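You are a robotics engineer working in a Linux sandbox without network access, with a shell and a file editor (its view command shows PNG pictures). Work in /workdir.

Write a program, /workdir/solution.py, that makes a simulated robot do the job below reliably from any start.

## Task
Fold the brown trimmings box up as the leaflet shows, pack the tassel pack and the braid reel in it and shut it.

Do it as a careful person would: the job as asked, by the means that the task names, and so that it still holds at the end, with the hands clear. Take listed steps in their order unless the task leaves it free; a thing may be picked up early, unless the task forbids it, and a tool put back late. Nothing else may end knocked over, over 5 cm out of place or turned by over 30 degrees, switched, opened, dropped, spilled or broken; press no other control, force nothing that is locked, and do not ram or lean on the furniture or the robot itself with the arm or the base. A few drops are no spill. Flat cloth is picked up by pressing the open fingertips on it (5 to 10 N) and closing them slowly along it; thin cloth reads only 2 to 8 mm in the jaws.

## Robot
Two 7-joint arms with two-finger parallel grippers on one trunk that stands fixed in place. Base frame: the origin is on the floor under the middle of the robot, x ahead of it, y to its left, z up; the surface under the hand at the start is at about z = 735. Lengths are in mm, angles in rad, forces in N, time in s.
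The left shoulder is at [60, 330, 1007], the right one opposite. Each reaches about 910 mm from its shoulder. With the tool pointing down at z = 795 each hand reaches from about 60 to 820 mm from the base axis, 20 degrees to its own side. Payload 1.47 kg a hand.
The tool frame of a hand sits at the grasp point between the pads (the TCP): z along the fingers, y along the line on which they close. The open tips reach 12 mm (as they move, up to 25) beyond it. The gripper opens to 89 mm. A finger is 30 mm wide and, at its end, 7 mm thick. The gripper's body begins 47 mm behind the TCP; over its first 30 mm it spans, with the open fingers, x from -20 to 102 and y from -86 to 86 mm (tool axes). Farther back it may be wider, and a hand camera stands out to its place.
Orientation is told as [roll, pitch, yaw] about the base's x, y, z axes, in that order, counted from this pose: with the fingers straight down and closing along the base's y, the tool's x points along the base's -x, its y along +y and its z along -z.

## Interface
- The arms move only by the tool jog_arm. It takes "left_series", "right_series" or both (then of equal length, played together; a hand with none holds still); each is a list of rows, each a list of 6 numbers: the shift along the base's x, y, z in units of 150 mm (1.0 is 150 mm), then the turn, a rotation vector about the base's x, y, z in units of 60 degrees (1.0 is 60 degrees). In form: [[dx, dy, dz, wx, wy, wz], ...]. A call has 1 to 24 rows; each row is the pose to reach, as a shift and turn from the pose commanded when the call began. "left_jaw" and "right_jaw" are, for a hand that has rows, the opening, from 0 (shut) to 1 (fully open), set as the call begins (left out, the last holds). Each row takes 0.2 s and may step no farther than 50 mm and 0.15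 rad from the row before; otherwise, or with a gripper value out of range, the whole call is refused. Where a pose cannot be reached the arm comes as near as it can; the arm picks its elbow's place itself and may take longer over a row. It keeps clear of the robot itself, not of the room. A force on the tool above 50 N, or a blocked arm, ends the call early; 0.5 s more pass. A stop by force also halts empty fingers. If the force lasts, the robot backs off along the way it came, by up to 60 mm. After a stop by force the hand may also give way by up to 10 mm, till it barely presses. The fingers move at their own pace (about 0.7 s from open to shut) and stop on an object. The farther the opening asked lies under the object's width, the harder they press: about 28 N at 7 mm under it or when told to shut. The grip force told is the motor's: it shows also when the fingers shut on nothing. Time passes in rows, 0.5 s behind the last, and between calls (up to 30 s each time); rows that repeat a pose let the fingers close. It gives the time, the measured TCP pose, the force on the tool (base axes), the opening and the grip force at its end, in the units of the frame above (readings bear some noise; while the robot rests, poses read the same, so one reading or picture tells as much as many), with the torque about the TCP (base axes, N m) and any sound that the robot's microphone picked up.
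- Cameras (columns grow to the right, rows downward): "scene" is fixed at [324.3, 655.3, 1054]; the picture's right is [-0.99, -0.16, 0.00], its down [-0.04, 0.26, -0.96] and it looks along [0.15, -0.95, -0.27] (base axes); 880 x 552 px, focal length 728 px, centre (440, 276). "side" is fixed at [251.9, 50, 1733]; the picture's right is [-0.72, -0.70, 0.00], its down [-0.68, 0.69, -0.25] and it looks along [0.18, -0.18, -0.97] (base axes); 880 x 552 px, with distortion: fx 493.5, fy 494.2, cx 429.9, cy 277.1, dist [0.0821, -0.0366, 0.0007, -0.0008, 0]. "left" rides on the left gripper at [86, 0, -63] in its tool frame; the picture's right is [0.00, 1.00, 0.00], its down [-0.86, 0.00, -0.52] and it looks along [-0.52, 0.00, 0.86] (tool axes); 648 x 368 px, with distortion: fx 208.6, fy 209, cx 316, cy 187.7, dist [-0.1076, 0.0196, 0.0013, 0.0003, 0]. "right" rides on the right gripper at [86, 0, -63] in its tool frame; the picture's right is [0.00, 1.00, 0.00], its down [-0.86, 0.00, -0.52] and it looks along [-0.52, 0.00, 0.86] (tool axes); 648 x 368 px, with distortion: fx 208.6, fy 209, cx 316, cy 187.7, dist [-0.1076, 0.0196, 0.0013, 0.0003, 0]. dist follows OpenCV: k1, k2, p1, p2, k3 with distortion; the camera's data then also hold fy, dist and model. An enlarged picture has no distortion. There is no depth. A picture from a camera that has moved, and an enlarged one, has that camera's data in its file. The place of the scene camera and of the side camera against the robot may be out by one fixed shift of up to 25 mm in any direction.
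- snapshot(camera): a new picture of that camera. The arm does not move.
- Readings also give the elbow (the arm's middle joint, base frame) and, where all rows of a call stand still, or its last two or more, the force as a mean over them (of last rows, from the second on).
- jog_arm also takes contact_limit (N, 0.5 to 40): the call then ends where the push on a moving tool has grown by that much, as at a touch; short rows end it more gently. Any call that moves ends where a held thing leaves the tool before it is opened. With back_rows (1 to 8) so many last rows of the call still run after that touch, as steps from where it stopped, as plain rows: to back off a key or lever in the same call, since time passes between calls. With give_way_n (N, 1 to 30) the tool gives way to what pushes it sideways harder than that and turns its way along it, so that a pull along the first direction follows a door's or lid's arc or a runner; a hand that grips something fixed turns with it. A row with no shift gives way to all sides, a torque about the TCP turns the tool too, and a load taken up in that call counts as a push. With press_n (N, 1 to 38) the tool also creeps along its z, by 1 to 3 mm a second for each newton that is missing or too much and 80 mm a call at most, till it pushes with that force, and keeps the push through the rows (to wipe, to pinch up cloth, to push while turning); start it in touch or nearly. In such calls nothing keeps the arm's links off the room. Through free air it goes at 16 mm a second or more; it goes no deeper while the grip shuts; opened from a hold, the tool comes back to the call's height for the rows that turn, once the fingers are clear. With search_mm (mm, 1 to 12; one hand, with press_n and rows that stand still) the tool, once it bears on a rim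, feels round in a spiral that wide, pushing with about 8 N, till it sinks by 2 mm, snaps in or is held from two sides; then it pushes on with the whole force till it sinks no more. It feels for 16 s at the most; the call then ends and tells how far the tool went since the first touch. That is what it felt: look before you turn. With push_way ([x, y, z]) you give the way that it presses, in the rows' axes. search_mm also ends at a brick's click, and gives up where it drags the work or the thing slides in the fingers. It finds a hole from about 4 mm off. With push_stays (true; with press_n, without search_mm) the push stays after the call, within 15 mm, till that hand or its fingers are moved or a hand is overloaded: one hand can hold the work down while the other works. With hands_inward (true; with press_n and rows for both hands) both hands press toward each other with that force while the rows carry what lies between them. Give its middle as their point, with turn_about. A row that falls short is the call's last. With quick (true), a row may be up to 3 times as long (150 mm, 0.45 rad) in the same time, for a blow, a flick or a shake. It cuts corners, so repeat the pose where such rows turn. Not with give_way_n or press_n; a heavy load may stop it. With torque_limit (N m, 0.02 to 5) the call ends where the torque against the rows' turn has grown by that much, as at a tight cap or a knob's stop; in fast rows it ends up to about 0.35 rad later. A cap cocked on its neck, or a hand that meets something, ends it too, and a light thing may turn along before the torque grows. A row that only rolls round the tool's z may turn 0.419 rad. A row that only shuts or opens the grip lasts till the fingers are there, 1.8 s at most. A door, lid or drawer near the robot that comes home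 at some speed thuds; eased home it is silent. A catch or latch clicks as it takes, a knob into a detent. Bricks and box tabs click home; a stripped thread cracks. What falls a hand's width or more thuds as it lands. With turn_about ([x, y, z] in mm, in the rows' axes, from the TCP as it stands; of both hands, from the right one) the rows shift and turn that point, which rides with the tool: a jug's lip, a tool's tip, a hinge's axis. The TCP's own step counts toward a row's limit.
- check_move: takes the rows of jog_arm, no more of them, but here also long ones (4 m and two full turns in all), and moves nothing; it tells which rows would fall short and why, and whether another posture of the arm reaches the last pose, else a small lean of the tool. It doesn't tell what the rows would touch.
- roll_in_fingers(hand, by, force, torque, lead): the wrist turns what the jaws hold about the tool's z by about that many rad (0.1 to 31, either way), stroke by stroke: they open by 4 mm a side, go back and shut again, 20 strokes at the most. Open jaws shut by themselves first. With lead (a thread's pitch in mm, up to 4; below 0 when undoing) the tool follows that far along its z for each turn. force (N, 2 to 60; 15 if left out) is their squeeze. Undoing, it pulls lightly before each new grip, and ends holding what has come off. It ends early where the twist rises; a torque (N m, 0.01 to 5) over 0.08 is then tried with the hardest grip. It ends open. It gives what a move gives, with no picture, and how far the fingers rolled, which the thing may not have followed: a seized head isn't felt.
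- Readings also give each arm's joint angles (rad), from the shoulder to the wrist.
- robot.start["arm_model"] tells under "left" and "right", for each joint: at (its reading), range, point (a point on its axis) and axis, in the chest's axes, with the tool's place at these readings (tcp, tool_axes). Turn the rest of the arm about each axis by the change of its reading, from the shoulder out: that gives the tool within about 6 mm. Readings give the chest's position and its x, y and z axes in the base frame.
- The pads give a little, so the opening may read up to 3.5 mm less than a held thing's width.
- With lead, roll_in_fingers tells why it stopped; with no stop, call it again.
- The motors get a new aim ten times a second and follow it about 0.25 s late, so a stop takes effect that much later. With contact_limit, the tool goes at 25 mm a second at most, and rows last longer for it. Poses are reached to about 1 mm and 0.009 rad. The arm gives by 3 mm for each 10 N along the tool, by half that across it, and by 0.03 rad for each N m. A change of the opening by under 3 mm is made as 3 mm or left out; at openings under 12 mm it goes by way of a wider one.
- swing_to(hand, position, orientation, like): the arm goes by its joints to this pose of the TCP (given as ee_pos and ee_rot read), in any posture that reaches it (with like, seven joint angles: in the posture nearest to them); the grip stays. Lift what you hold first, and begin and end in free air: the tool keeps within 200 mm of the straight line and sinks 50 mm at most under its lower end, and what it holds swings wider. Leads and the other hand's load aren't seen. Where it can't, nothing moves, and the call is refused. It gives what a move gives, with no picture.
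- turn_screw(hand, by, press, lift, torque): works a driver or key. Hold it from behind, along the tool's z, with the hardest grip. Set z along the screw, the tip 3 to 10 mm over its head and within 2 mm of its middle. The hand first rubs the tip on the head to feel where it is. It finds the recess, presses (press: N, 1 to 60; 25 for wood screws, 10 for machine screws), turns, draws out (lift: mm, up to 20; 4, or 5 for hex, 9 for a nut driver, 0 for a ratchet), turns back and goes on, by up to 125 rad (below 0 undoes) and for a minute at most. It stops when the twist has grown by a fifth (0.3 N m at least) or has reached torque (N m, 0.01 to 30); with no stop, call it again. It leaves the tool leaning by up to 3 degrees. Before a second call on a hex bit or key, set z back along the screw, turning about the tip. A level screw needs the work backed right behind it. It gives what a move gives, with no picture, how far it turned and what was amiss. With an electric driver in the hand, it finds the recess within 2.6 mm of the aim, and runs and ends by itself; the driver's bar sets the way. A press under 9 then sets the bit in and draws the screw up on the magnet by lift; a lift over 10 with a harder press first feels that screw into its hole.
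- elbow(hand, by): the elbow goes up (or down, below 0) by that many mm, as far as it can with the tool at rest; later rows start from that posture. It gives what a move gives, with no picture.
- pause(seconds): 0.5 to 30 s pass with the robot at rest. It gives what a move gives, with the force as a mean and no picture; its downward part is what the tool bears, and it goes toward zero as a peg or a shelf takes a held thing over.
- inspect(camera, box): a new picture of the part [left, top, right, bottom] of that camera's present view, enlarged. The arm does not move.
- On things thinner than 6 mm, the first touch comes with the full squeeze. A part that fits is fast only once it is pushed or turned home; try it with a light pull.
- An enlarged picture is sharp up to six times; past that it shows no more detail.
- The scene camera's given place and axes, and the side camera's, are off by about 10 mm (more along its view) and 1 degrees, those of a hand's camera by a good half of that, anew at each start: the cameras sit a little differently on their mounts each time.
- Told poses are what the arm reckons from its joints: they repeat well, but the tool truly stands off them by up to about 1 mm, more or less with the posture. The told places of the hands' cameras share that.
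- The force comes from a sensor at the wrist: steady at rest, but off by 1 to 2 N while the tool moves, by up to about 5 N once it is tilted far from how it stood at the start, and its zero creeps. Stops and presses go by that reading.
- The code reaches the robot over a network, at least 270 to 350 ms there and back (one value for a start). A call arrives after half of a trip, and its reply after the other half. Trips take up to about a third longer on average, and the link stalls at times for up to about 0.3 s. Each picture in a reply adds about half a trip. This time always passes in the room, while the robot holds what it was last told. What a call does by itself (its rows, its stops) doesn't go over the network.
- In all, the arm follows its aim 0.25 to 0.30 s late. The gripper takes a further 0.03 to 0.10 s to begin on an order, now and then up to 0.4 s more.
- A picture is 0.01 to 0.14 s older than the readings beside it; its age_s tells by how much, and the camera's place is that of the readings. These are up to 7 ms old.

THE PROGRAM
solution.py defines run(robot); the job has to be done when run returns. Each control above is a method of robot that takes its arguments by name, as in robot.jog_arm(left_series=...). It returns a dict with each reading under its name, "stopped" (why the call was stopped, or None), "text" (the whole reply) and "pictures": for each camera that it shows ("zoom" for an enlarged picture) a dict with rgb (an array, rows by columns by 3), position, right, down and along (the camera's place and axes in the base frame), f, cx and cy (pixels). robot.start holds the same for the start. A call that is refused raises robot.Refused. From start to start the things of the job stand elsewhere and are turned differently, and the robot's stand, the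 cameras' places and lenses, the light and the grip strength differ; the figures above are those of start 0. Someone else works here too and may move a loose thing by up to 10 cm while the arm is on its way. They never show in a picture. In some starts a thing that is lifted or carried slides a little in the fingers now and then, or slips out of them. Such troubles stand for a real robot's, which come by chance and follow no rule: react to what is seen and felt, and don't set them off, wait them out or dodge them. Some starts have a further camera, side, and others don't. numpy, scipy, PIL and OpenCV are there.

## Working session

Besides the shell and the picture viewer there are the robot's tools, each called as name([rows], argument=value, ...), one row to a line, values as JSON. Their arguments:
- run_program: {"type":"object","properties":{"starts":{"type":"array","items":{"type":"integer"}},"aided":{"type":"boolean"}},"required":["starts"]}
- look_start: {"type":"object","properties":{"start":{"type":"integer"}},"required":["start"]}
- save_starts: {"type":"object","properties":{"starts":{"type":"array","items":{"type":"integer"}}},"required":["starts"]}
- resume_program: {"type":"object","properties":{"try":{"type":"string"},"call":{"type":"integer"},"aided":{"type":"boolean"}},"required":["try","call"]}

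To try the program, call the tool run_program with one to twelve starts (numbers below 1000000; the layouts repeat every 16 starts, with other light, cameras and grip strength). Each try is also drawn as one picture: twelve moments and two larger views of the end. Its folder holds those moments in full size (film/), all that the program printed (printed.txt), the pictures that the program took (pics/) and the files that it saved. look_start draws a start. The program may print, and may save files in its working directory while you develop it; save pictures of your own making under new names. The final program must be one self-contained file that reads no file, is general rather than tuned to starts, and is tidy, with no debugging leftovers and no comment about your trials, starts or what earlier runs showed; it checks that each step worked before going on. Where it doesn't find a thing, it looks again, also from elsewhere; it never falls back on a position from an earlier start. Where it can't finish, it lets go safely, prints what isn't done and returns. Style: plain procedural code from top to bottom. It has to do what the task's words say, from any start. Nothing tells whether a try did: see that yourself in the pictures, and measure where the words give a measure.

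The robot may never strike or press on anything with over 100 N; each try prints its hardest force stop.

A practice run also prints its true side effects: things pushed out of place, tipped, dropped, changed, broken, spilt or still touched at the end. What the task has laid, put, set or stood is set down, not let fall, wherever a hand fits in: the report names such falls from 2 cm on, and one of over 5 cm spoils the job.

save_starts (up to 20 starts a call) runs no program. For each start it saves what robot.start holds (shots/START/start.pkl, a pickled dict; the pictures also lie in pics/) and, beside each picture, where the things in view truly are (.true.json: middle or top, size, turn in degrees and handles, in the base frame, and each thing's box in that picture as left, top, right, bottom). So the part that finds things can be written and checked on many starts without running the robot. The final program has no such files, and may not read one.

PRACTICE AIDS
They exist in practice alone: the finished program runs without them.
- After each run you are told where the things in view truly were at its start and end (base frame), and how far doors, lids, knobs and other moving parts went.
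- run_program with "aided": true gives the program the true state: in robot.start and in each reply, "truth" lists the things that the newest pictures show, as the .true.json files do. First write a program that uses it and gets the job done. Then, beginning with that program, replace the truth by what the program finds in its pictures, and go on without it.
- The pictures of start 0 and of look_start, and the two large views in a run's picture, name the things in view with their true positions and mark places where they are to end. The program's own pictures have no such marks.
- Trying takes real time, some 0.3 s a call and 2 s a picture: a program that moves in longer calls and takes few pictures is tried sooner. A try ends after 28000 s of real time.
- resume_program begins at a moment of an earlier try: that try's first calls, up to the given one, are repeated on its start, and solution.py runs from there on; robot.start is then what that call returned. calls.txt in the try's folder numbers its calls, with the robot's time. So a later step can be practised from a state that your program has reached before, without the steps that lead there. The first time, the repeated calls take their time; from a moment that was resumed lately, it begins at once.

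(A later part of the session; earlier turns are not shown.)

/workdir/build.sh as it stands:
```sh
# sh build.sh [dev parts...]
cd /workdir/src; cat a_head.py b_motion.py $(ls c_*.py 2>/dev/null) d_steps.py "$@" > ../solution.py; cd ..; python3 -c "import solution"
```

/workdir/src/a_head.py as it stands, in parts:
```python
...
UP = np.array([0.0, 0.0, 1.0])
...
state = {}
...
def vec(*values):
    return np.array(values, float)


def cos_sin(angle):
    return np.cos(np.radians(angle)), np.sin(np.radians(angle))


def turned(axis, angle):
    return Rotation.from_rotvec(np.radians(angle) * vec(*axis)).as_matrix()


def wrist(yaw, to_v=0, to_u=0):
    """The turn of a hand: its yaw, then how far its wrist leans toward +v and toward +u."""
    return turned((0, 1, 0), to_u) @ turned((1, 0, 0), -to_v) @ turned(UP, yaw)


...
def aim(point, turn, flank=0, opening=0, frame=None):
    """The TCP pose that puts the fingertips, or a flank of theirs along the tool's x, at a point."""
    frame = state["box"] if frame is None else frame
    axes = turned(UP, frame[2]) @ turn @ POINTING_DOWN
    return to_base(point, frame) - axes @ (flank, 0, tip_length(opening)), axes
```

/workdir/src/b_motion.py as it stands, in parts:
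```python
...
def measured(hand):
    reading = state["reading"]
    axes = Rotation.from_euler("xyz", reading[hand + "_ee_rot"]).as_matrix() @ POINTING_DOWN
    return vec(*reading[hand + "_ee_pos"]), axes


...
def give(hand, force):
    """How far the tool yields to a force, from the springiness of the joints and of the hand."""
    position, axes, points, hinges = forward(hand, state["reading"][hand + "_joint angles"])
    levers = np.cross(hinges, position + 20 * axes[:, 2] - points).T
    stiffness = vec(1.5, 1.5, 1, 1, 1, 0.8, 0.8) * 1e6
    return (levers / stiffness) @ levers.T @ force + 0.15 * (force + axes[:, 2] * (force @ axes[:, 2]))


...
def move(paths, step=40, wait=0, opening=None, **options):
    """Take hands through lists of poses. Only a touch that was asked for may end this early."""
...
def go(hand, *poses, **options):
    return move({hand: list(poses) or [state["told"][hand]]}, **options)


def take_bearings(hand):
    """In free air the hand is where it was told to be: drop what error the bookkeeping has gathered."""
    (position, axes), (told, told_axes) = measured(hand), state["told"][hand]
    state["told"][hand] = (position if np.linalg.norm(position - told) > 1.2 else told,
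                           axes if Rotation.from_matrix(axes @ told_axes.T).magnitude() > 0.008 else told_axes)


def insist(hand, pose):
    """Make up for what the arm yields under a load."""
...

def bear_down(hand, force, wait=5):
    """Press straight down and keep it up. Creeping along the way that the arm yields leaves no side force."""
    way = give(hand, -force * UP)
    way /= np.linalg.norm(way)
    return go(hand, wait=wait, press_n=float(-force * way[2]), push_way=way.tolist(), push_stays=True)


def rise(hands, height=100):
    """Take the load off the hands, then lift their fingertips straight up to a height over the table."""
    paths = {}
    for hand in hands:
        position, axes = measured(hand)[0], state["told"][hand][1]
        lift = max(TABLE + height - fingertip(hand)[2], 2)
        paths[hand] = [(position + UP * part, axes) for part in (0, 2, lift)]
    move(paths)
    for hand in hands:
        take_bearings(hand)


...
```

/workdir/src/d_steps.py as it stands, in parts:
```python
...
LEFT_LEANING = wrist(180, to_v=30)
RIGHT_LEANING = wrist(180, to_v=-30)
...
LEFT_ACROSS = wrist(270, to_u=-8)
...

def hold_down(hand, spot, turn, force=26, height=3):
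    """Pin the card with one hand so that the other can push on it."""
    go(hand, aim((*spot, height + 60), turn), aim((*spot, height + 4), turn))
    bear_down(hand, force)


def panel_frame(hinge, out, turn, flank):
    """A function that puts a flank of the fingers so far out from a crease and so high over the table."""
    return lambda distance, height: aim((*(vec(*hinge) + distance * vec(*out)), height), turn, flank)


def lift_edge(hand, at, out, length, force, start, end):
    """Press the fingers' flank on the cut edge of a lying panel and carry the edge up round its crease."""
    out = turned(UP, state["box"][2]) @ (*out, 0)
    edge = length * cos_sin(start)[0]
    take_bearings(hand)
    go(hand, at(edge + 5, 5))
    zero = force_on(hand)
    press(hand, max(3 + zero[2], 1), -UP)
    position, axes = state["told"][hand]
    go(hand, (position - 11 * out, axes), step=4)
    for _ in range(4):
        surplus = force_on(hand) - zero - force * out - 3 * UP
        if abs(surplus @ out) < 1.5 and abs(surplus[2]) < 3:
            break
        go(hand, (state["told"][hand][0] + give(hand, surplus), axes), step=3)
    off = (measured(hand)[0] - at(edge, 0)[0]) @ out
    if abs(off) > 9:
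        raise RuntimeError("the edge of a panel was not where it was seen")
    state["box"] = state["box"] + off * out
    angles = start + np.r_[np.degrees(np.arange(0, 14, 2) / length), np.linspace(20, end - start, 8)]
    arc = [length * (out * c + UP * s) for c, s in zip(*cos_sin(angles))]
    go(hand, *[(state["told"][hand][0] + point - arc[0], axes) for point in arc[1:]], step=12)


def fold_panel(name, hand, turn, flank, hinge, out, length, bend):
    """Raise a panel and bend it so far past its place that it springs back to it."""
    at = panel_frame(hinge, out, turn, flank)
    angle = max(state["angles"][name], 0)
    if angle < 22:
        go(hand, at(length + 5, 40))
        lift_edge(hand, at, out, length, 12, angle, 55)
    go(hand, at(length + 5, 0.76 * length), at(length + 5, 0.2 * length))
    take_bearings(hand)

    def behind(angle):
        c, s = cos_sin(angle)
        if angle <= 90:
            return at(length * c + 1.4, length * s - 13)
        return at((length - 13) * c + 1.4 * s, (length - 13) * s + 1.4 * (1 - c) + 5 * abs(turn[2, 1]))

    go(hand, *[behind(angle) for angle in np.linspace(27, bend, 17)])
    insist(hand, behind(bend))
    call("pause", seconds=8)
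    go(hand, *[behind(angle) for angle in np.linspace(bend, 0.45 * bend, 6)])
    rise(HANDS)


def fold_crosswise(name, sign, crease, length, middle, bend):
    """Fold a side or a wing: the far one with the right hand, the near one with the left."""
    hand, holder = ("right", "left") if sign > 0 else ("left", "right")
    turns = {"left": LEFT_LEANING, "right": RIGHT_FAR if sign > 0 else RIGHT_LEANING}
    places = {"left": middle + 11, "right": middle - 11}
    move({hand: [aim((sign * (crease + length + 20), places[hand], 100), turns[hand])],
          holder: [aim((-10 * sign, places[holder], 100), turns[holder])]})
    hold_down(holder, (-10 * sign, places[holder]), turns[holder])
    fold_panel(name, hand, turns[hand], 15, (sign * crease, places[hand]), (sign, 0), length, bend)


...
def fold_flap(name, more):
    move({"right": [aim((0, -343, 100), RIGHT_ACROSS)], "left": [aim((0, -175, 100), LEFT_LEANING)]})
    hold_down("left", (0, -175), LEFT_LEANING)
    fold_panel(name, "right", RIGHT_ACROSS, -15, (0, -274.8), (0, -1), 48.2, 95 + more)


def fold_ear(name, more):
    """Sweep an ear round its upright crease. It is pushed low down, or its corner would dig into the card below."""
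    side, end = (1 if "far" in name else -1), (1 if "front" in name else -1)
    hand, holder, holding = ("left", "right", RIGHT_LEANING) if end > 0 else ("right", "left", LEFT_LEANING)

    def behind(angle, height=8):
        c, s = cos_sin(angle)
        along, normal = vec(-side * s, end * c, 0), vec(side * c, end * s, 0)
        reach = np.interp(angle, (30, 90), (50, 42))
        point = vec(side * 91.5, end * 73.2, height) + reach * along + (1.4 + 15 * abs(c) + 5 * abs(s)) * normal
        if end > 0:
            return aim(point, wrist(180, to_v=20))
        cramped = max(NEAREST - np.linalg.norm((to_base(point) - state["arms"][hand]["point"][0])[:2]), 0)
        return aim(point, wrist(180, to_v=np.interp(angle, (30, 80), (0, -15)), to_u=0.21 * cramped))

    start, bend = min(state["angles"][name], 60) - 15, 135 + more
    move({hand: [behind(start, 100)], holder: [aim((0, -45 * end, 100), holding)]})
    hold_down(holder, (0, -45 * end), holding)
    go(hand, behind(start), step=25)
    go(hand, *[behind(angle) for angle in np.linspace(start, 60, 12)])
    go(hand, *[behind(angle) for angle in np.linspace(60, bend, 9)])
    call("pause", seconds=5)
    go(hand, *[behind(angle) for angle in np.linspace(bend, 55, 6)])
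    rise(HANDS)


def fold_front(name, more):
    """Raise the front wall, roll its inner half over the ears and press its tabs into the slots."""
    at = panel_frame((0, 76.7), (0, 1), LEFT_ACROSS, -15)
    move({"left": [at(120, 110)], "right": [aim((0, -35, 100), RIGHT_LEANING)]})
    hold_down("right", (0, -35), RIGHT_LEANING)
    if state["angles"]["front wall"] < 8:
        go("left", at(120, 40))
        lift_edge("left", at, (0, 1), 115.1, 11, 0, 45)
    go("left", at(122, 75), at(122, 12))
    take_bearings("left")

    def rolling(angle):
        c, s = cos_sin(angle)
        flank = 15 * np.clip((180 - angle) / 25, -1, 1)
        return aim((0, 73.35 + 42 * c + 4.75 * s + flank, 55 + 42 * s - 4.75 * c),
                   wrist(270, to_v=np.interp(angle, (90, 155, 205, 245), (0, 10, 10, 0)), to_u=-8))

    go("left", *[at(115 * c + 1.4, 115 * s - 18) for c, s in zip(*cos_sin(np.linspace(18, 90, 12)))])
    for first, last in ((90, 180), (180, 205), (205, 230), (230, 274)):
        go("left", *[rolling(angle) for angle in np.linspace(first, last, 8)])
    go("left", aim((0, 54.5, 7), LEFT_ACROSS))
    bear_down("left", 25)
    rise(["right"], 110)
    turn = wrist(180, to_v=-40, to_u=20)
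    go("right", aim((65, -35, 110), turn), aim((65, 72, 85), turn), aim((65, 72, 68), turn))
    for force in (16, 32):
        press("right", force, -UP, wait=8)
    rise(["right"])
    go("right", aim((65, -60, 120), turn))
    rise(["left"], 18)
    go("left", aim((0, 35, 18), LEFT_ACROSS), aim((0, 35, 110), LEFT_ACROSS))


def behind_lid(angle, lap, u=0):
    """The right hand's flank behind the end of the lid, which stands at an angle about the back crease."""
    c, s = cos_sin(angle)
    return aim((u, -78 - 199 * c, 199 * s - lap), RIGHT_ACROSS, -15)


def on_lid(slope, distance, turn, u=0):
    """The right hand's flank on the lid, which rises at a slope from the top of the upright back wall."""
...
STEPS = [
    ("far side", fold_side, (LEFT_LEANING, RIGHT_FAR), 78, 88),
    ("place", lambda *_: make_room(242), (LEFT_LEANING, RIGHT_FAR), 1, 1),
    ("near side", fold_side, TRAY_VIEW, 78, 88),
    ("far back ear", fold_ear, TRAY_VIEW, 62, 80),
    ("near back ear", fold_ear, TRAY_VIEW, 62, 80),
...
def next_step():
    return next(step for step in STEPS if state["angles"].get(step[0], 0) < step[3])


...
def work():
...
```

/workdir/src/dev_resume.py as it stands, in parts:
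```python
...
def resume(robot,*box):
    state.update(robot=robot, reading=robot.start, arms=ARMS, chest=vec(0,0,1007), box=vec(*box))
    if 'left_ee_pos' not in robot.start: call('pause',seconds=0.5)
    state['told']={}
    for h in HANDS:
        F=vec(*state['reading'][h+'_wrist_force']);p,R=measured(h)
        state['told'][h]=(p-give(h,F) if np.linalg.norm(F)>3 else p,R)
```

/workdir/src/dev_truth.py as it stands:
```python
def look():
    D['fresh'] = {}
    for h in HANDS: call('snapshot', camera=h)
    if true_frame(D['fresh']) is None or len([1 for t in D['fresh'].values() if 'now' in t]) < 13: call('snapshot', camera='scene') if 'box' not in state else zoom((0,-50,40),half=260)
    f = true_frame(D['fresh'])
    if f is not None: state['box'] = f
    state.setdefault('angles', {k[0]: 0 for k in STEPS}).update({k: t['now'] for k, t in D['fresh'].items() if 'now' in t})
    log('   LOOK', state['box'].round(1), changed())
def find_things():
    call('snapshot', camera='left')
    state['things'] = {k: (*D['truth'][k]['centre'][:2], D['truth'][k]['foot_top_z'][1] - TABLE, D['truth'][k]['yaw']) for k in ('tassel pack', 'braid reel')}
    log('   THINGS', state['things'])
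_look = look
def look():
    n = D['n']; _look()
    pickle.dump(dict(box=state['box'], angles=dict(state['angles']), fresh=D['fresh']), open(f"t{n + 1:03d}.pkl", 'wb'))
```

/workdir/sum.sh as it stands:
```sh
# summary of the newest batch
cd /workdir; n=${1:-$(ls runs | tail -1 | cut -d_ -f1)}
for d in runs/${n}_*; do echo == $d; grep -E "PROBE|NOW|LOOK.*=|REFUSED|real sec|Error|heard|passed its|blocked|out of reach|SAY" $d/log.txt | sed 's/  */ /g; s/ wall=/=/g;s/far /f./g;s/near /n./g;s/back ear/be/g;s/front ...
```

```bash
cd /workdir; for n in 8 14; do echo == $n; sed -n '/work\/fold_front/,/LOOK/p' runs/029_start$n/log.txt | grep -v travel | cut -c1-130 | sed 's/ [a-z_]*\// /' | head -$((n==8?42:9)) | tail -n +5; done; echo; sed -n '/lift_edge/,/SAY/p' runs/029_start6/log.txt | head -6 | cut -c1-130
```

```text
== 8
[132] 263s lift_edge: L[-0.6,211.5,5.5] F[0,0,0] R[-1.4,-36.2,3.7] F[-1,-2,28] 
[133] 265s press: L[-0.1,211.4,0.4] F[-1,2,5] R[-1.4,-36.1,3.7] F[0,-2,27] 
[134] 267s lift_edge: L[0.6,206.4,0.6] F[0,11,8] R[-1.3,-36.2,3.7] F[0,-2,27] 
[135] 268s lift_edge: L[0.7,206.3,0.7] F[0,11,4] R[-1.3,-36.2,3.7] F[-1,-2,27] 
[136] 272s lift_edge: L[0.5,169.2,82.1] F[-1,5,2] R[-1.3,-35.6,3.7] F[0,-2,27] 
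[137] 274s fold_front: L[-0.3,214.3,12.2] F[0,0,0] R[-1.3,-35.6,3.7] F[-1,-2,27] 
[138] 277s fold_front: L[0.1,93.7,98.0] F[1,2,2] R[-1.3,-35.8,3.7] F[-1,-2,27] 
[139] 279s fold_front: L[0.3,33.5,65.8] F[-2,8,12] R[-1.3,-35.8,3.7] F[0,-3,27] 
[140] 282s fold_front: L[2.9,16.3,51.4] F[1,2,12] R[-1.3,-35.8,3.7] F[0,-2,27] 
[141] 284s fold_front: L[-0.4,24.7,29.5] F[0,-2,4] R[-1.3,-35.8,3.7] F[-1,-2,28] 
[142] 287s fold_front: L[-1.7,45.4,18.9] F[0,-13,4] R[-1.5,-33.0,3.5] F[0,2,27] 
[143] 288s fold_front: L[-0.3,50.2,11.2] F[0,-5,5] R[-1.5,-32.9,3.5] F[0,2,27] 
[144] 290s bear_down: L[-1.2,55.4,2.7] F[0,-1,23] R[-1.5,-32.9,3.5] F[0,1,26] 
[145] 293s rise: L[-1.2,55.4,2.7] F[-2,1,26] R[-1.8,-32.7,108.3] F[-1,0,0] 
[146] 296s fold_front: L[-1.2,55.4,2.7] F[-1,0,25] R[63.3,71.5,69.3] F[-1,0,0] 
[147] 298s press: L[-1.1,55.4,2.6] F[-1,0,25] R[65.0,70.4,35.2] F[-5,-5,14] 
[148] 301s press: L[-1.0,55.5,2.6] F[0,0,24] R[66.6,69.8,32.0] F[-12,-7,32] 
[149] 303s rise: L[-0.8,55.6,2.7] F[-1,0,25] R[63.9,70.8,99.4] F[-1,0,0] 
[150] 305s fold_front: L[-0.8,55.6,2.7] F[-1,1,26] R[64.6,-60.3,119.4] F[0,0,-1] 
[151] 306s rise: L[-1.1,57.3,15.7] F[0,0,0] 
[152] 308s fold_front: L[-1.0,34.7,110.1] F[0,1,-1] 
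   LOOK [ 405.4 -106.6    1. ]  far front ear=85.1 far side=87.3 front wall=50.8 inner wall=70.6 near front ear=85.4 near side=87.
[163] 323s fold_front: L[-0.2,211.9,110.0] F[0,0,0] R[-0.3,-34.2,100.6] F[-1,0,0] 
[164] 324s hold_down: R[0.2,-34.2,7.1] F[0,0,0] 
[165] 326s bear_down: R[-1.2,-34.7,3.5] F[-1,-2,27] 
[166] 328s fold_front: L[-0.1,213.8,12.4] F[0,0,1] R[-1.2,-34.7,3.5] F[-1,-3,29] 
[167] 331s fold_front: L[-0.3,92.3,96.9] F[0,0,0] R[-1.2,-34.7,3.5] F[-1,-3,27] 
[168] 334s fold_front: L[-0.2,31.3,59.9] F[0,0,0] R[-1.3,-34.6,3.5] F[-1,-3,27] 
[169] 336s fold_front: L[-0.1,18.7,41.2] F[0,0,0] R[-1.3,-34.6,3.5] F[-1,-3,27] 
[170] 339s fold_front: L[-0.6,27.7,25.5] F[0,0,0] R[-1.2,-34.6,3.5] F[-1,-3,27] 
[171] 341s fold_front: L[-0.7,56.8,12.9] F[-1,0,1] R[-1.3,-34.5,3.5] F[-1,-2,27] 
[172] 342s fold_front: L[-0.6,54.3,7.1] F[0,0,1] R[-1.3,-34.5,3.5] F[-1,-3,28] 
[173] 344s bear_down: L[-0.8,55.6,2.6] F[1,0,24] R[-1.3,-34.5,3.5] F[0,-3,26] 
[174] 346s rise: L[-0.8,55.6,2.6] F[0,0,24] R[-4.3,-35.6,108.8] F[-1,0,-1] 
[175] 349s fold_front: L[-0.8,55.6,2.6] F[0,0,25] R[66.2,72.7,69.2] F[0,0,0] 
[176] 351s press: L[-0.8,55.6,2.6] F[0,0,24] R[66.1,73.1,66.5] F[-6,-2,15] 
[177] 354s press: L[-0.4,55.7,2.7] F[1,0,24] R[66.7,74.7,65.3] F[-12,-4,31] 
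[178] 356s rise: L[-0.4,55.8,2.6] F[1,0,24] R[65.0,74.0,97.6] F[-1,0,0] 
== 14
[130] 264s lift_edge: L[1.1,213.7,4.3] F[-1,0,0] R[-0.6,-35.1,3.3] F[0,-1,27] 
[131] 266s press: L[1.1,212.8,0.6] F[-2,1,4] R[-0.6,-35.1,3.3] F[0,-2,27] 
[132] 267s lift_edge: L[1.9,206.5,0.4] F[-3,9,8] R[-0.6,-35.1,3.3] F[0,-2,26] 
[133] 269s lift_edge: L[1.9,206.5,0.5] F[-1,10,3] R[-0.6,-35.1,3.3] F[0,-2,27] 
[134] 273s lift_edge: L[0.2,166.0,82.9] F[-1,0,0] R[-0.7,-34.7,3.3] F[0,-2,27] 

[24] 43s fold_panel/lift_edge: L[-9.4,11.5,3.9] F[1,1,26] R[165.9,-10.7,4.7] F[0,0,0] 
[25] 45s lift_edge/press: L[-9.4,11.5,3.9] F[1,1,26] R[166.6,-10.8,3.5] F[-2,0,4] 
[26] 47s fold_panel/lift_edge: R[161.5,-11.6,4.2] F[0,0,0] stopped in row 3 (left hand): the force on the tool passed its limit at
SAY far side: a move was stopped: stopped in row 3 (left hand): the force on the tool passed its limit at 50 N (the readings are f
[38] 65s fold_panel/lift_edge: L[-10.2,12.0,3.3] F[0,5,28] w1.3 R[167.0,-11.8,5.7] F[0,-1,0] 
[39] 67s lift_edge/press: L[-10.2,12.0,3.3] F[0,4,27] w1.3 R[166.0,-11.6,3.4] F[-1,0,3] 
```

```bash
cd /workdir
python3 - <<'EOF'
p='/workdir/src/b_motion.py';s=open(p).read()
a=s.index('def bear_down');b=s.index('def rise')
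s=s[:a]+'''def bear_down(hand, force, brace=(0, 0), wait=5):
    """Press down and keep it up. Creeping the way that the arm yields leaves no side force but `brace`."""
    push = turned(UP, state["box"][2]) @ (*brace, -force)
    way = give(hand, push)
    way /= np.linalg.norm(way)
    return go(hand, wait=wait, press_n=float(push @ way), push_way=way.tolist(), push_stays=True)


'''+s[b:]
open(p,'w').write(s)
p='/workdir/src/d_steps.py';s=open(p).read()
s=s.replace("force=26, height=3","force=30, brace=(0, 0), height=3").replace("    bear_down(hand, force)\n","    bear_down(hand, force, brace)\n")
s=s.replace("places[holder]), turns[holder])\n","places[holder]), turns[holder], force=27, brace=(4 * sign, 0))\n")
s=s.replace('hold_down("left", (0, -175), LEFT_LEANING)','hold_down("left", (0, -175), LEFT_LEANING, force=27)')
s=s.replace("position - 11 * out, axes), step=4","position - 9 * out, axes), step=3").replace("length, 12, angle, 55","length, 11, angle, 57").replace("115.1, 11, 0, 45","115.1, 10.5, 0, 45")
s=s.replace('''    angles = start + np.r_[np.degrees(np.arange(0, 14, 2) / length), np.linspace(20, end - start, 8)]
    arc = [length * (out * c + UP * s) for c, s in zip(*cos_sin(angles))]
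    go(hand, *[(state["told"][hand][0] + point - arc[0], axes) for point in arc[1:]], step=12)
''','''    preload = (measured(hand)[0] - state["told"][hand][0]) @ out
    angles = start + (end - start) * np.linspace(0, 1, 24) ** 1.3
    arc = length * np.transpose(cos_sin(angles)) - preload * np.transpose(cos_sin((angles - start) / 2))
    go(hand, *[(state["told"][hand][0] + shift, axes) for shift in (arc[1:] - arc[0]) @ vec(out, UP)])
''')
s=s.replace('''    go(hand, *[behind(angle) for angle in np.linspace(bend, 55, 6)])
''','''    go(hand, *[behind(angle) for angle in np.linspace(bend, 55, 6)])
    if end > 0:
        # The ears have bent the side outward; it has to stand upright for the front wall to pass over them.
        go(hand, *[aim((side * u, v, z), wrist(180, to_v=20)) for u, v, z in ((120, 110, 30), (120, 45, 35))])
        go(hand, *[aim((side * u, 45, 35), wrist(180, to_v=20)) for u in (105, 105, 105, 118)], step=8)
''')
a=s.index('def fold_front');b=s.index('def behind_lid')
s=s[:a]+'''def fold_front(name, more):
    """Raise the front wall, roll its inner half over the ears and press its tabs into the slots."""
    u = -15
    at = panel_frame((u, 76.7), (0, 1), LEFT_ACROSS, -15)
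    move({"left": [at(122, 120)], "right": [aim((u, -35, 100), RIGHT_LEANING)]})
    hold_down("right", (u, -35), RIGHT_LEANING)
    if state["angles"]["front wall"] < 8:
        go("left", at(122, 40))
        lift_edge("left", at, (0, 1), 115.1, 10.5, 0, 45)
    go("left", at(122, 75), at(122, 10))
    take_bearings("left")
    pinned = measured("right")[0]

    def inside(v, z, lean=0):
        return aim((u, v, z), wrist(270, to_v=lean, to_u=-8))

    if state["angles"]["inner wall"] < 25:
        go("left", *[at(115 * c + 1.4, 115 * s - 18) for c, s in zip(*cos_sin(np.linspace(15, 90, 12)))])
        go("left", inside(72, 94, 4), inside(52, 77, 10), inside(31, 60, 10), step=10)
    else:
        go("left", inside(120, 20), inside(95, 35), inside(140, 35), inside(140, 115), inside(55, 115, 10))
        go("left", inside(50, 62, 10), inside(35, 54, 10), step=8)
    go("left", inside(18, 42, 10), inside(28, 26, 4), step=4)
    go("left", inside(42, 20), inside(55, 17), step=3)
    state["box"] = state["box"] + (measured("right")[0] - pinned) * (1, 1, 0)
    insist("left", inside(53, 17))

    # The right hand takes over holding the inner wall in, so that the left can press on top of it.
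    position, axes = state["told"]["left"]
    go("left", (position - 10 * UP, axes), step=4)
    bear_down("left", 22)
    rise(["right"], 12)
    go("right", aim((58, -35, 12), RIGHT_LEANING), aim((58, 50, 8), RIGHT_LEANING))
    go("right", aim((58, 64, 7), RIGHT_LEANING), step=4)
    bear_down("right", 20, brace=(0, 4))
    rise(["left"], 12)
    go("left", inside(48, 14), inside(48, 72), inside(73, 72), inside(73, 66))
    for force in (24, 36):
        if "click" in bear_down("left", force, wait=8)["text"]:
            pass
    rise(["left"])
    rise(["right"], 8)
    go("right", aim((55, 40, 10), RIGHT_LEANING), aim((50, 30, 100), RIGHT_LEANING))


'''+s[b:]
s=s.replace('''    return next(step for step in STEPS if state["angles"].get(step[0], 0) < step[3])''','''    return next(step for step in STEPS if state["angles"].get(step[0], 0) < step[3] and not ("side" in step[0] and state["angles"]["far back ear"] > 40))''')
open(p,'w').write(s)
EOF
cat > src/dev_x.py <<'EOF'
def _run(robot):
    resume(robot,405.4,-106.6,1);state.update(board_edge=90,work_x=408)
    look();state['angles']['place']=1;work()
EOF
sh build.sh dev_log.py dev_truth.py dev_resume.py dev_x.py; grep -n "jog\|swing" runs/029_start8/calls.txt | sed -n '/^15[0-9]/p;/^16[0-4]/p' | tr '\n' ';'
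```

```text
150:150 304.6 s jog_arm;151:151 306.2 s jog_arm;152:152 307.9 s jog_arm;153:153 309.5 s jog_arm;154:154 313.2 s swing_to;158:158 316.0 s jog_arm;159:159 319.8 s swing_to;163:163 322.9 s jog_arm;164:164 324.4 s jog_arm;
```

resume_program(try="029_start8", call=159, aided=true)

```text
start 8: the program ran to its end; ended at 397 s after 48 calls; force stops 1, the hardest at 50 N; side effects: tr box is still touched; tr box left back ear is still touched; picture: runs/030_start8/film.png
truly, at the start (base frame, mm): brown trimmings box middle [360.0, -148.0, 736.0], turned 176.0 degrees; tassel pack middle [472.0, 211.0, 752.0], turned -116.0 degrees; brown trimmings box inside top [360.0, -150.0, 738.0], turned 176.0 degrees; braid reel middle [391.0, 262.0, 752.0], turned -132.0 degrees; brown trimmings box left side middle [479.0, -157.0, 736.0], turned to -0.0 degrees (shut 90.0, open 0.0); brown trimmings box left front ear middle [486.0, -54.0, 736.0], turned to -0.0 degrees (shut 90.0, open 0.0); brown trimmings box left back ear middle [472.0, -259.0, 736.0], turned to 0.0 degrees (shut 90.0, open 0.0); brown trimmings box front wall middle [368.0, -44.0, 736.0], turned to -0.0 degrees (shut 90.0, open 0.0); brown trimmings box back wall middle [353.0, -252.0, 736.0], turned to -0.0 degrees (shut 90.0, open 0.0); brown trimmings box wall top middle [370.0, -13.0, 736.0], turned to -0.0 degrees (shut 90.0, open 0.0); brown trimmings box inner wall middle [372.0, 17.0, 736.0], turned to -0.0 degrees (shut 90.0, open 0.0); trimmings board middle [434.0, 235.0, 739.0], turned -122.0 degrees; brown trimmings box right side middle [242.0, -140.0, 736.0], turned to -0.0 degrees (shut 90.0, open 0.0); brown trimmings box right front ear middle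 [249.0, -38.0, 736.0], turned to -0.0 degrees (shut 90.0, open 0.0); brown trimmings box left lid wing middle [454.0, -362.0, 736.0], turned to 0.0 degrees (shut 90.0, open 0.0); box folding leaflet middle [735.0, -96.0, 868.0], turned -79.0 degrees
truly, at the end (base frame, mm): brown trimmings box middle [429.0, -83.0, 736.0], turned -159.0 degrees; tassel pack middle [472.0, 211.0, 752.0], turned -116.0 degrees; brown trimmings box inside top [430.0, -85.0, 738.0], turned -159.0 degrees; braid reel middle [391.0, 262.0, 752.0], turned -132.0 degrees; brown trimmings box left front ear middle [460.0, 8.0, 763.0], turned to 88.3 degrees (shut 90.0, open 0.0); brown trimmings box left side middle [514.0, -51.0, 764.0], turned to 91.9 degrees (shut 90.0, open 0.0); brown trimmings box right front ear middle [339.0, -33.0, 767.0], turned to 78.4 degrees (shut 90.0, open 0.0); brown trimmings box inner wall middle [394.0, 9.0, 795.0], turned to 70.5 degrees (shut 90.0, open 0.0); brown trimmings box front wall middle [394.0, 8.0, 754.0], turned to 40.2 degrees (shut 90.0, open 0.0); brown trimmings box left back ear middle [518.0, -100.0, 763.0], turned to 150.9 degrees (shut 90.0, open 0.0); brown trimmings box wall top middle [386.0, 28.0, 775.0], turned to 31.3 degrees (shut 90.0, open 0.0); brown trimmings box right side middle [341.0, -117.0, 764.0], turned to 83.1 degrees (shut 90.0, open 0.0); brown trimmings box right back ear middle [396.0, -180.0, 767.0], turned to 79.9 degrees (shut 90.0, open 0.0); brown trimmings box back wall middle [467.0, -181.0, 737.0], turned to 0.1 degrees (shut 90.0, open 0.0); brown trimmings box lid middle [502.0, -273.0, 737.0], turned to -0.1 degrees (shut 90.0, open 0.0); brown trimmings box left lid wing middle [604.0, -238.0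, 737.0], turned to 0.1 degrees (shut 90.0, open 0.0)
truly, parts that move: brown trimmings box left side turns from 90 (shut) to 0 (open) degrees: -0 at the start, -0 to 146.8 on the way, 91.9 at the end; brown trimmings box left front ear turns from 90 (shut) to 0 (open) degrees: -0 at the start, -27.9 to 134.9 on the way, 88.3 at the end; brown trimmings box left back ear turns from 90 (shut) to 0 (open) degrees: 0 at the start, -27.9 to 150.9 on the way, 150.9 at the end; brown trimmings box front wall turns from 90 (shut) to 0 (open) degrees: -0 at the start, -0 to 91.8 on the way, 40.2 at the end; brown trimmings box back wall turns from 90 (shut) to 0 (open) degrees: -0 at the start, -0 to 0.4 on the way, 0.1 at the end; brown trimmings box wall top turns from 90 (shut) to 0 (open) degrees: -0 at the start, -0.7 to 57.3 on the way, 31.3 at the end; brown trimmings box inner wall turns from 90 (shut) to 0 (open) degrees: -0 at the start, -0.3 to 118 on the way, 70.5 at the end; brown trimmings box right side turns from 90 (shut) to 0 (open) degrees: -0 at the start, -0 to 147.1 on the way, 83.1 at the end
```

```bash
cd /workdir; sh sum.sh; d=$(ls -d runs/* | tail -1); sed -n '/work\/fold_front/,/LOOK/p' $d/log.txt | grep -v travel | cut -c1-130 | sed 's/ [a-z_]*\// /' | head -26 | tail -n +4
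```

```text
== runs/030_start8
 LOOK [ 405.4 -106.6 1. ] f.be=76.9 f.fe=85.1 f.side=87.3 front=50.8 inner=70.6 n.be=80.1 n.fe=85.4 n.side=87.7 wall top=30.7
[20] 351s work/fold_front: R[38.9,-34.8,12.0] F[1,1,0] stopped in row 3 (left hand): the force on the tool passed its limit at 50 N (the readings are from after the stop); the commanded pose is now the measured one
SAY front wall: a move was stopped: stopped in row 3 (left hand): the force on the tool passed its limit at 50 N (the readings are from after the stop); the commanded pose is now the measured one
 NOW f.be=63.6 f.fe=81.5 f.side=79.3 front=39.7 inner=81.1 n.fe=81.6 n.side=86.0 wall top=33.6
 LOOK [415.2 -98. 7.5] f.fe=78.6 front=40.9 inner=70.5 wall top=31.3
[44] 394s work/fold_front: L[-15.2,48.0,23.4] F[0,0,0] R[59.1,65.0,3.9] F[0,-4,20] left hand out of reach, approached as f.as the arm can: row 2 (row 2: the arm would meet the other arm; short by 19.0 mm and 0.0 rad)
SAY front wall: a pose was out of reach
 NOW f.be=150.8 f.fe=88.3 f.side=91.9 n.fe=78.4 n.side=83.1
[46] 396s let_go/rise: L[-14.7,48.3,25.4] F[0,0,0] R[59.1,65.1,4.0] F[1,-4,20] left hand out of reach, approached as f.as the arm can: row 3 (row 3: the arm would meet the other arm; short by 35.0 mm and 0.0 rad)
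 raise RuntimeError("a pose was out of reach")
RuntimeError: a pose was out of reach
 raise RuntimeError("a pose was out of reach")
RuntimeError: a pose was out of reach
real seconds 710
[11] 331s fold_front: L[-16.1,213.7,9.7] F[1,0,0] R[-15.3,-35.1,3.7] F[-1,-2,30] 
[12] 335s fold_front: L[-15.8,54.8,114.5] F[0,0,0] R[-15.3,-35.0,3.7] F[0,-2,30] 
[13] 338s fold_front: L[-15.5,34.9,54.0] F[0,1,0] R[-15.3,-34.9,3.7] F[0,-2,30] 
[14] 341s fold_front: L[-16.0,28.2,25.6] F[0,0,0] R[-15.3,-34.9,3.7] F[0,-2,30] 
[15] 344s fold_front: L[-15.5,55.1,16.8] F[0,0,0] R[-15.4,-34.9,3.7] F[0,-2,30] 
[16] 345s insist: L[-14.9,52.8,17.1] F[0,0,0] R[-15.3,-35.1,3.7] F[0,-2,30] 
[17] 346s fold_front: L[-15.2,53.3,7.9] F[0,0,1] R[-15.3,-35.1,3.7] F[0,-2,30] 
[18] 348s bear_down: L[-16.0,54.7,2.8] F[1,2,21] R[-15.2,-35.0,3.7] F[0,-2,30] 
[19] 350s rise: L[-16.0,54.7,2.8] F[1,2,21] R[-17.0,-35.7,11.4] F[-1,0,0] 
[20] 351s fold_front: R[38.9,-34.8,12.0] F[1,1,0] stopped in row 3 (left hand): the force on the tool passed its limit at 50 
SAY front wall: a move was stopped: stopped in row 3 (left hand): the force on the tool passed its limit at 50 N (the readings are
   NOW  far back ear=63.6 far front ear=81.5 far side=79.3 front wall=39.7 inner wall=81.1 near front ear=81.6 near side=86.0 wall
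[22] 354s rise: R[34.5,-35.7,129.0] F[-1,0,0] 
[23] 356s rise: L[-11.2,49.7,142.9] F[0,0,0] 
   LOOK [415.2 -98.    7.5]  far front ear=78.6 front wall=40.9 inner wall=70.5 wall top=31.3
[28] 361s fold_front: L[-14.3,212.9,119.7] F[0,1,0] R[-14.9,-34.7,99.4] F[-1,0,0] 
[29] 362s hold_down: R[-14.2,-35.4,6.9] F[0,0,0] 
[30] 364s bear_down: R[-15.4,-35.2,3.8] F[-1,-2,31] 
[31] 366s fold_front: L[-14.6,213.5,9.6] F[0,1,0] R[-15.4,-35.2,3.7] F[-1,-2,30] 
[32] 370s fold_front: L[-15.2,55.3,115.0] F[0,0,0] R[-15.4,-35.1,3.7] F[-1,-2,32] 
[33] 373s fold_front: L[-15.3,34.7,54.1] F[0,0,0] R[-15.4,-35.1,3.7] F[-1,-2,31] 
[34] 376s fold_front: L[-14.8,28.5,26.3] F[0,0,0] R[-15.4,-35.1,3.7] F[-1,-2,31] 
[35] 379s fold_front: L[-14.4,54.8,17.4] F[0,0,1] R[-15.4,-35.1,3.7] F[-1,-2,31] 
```

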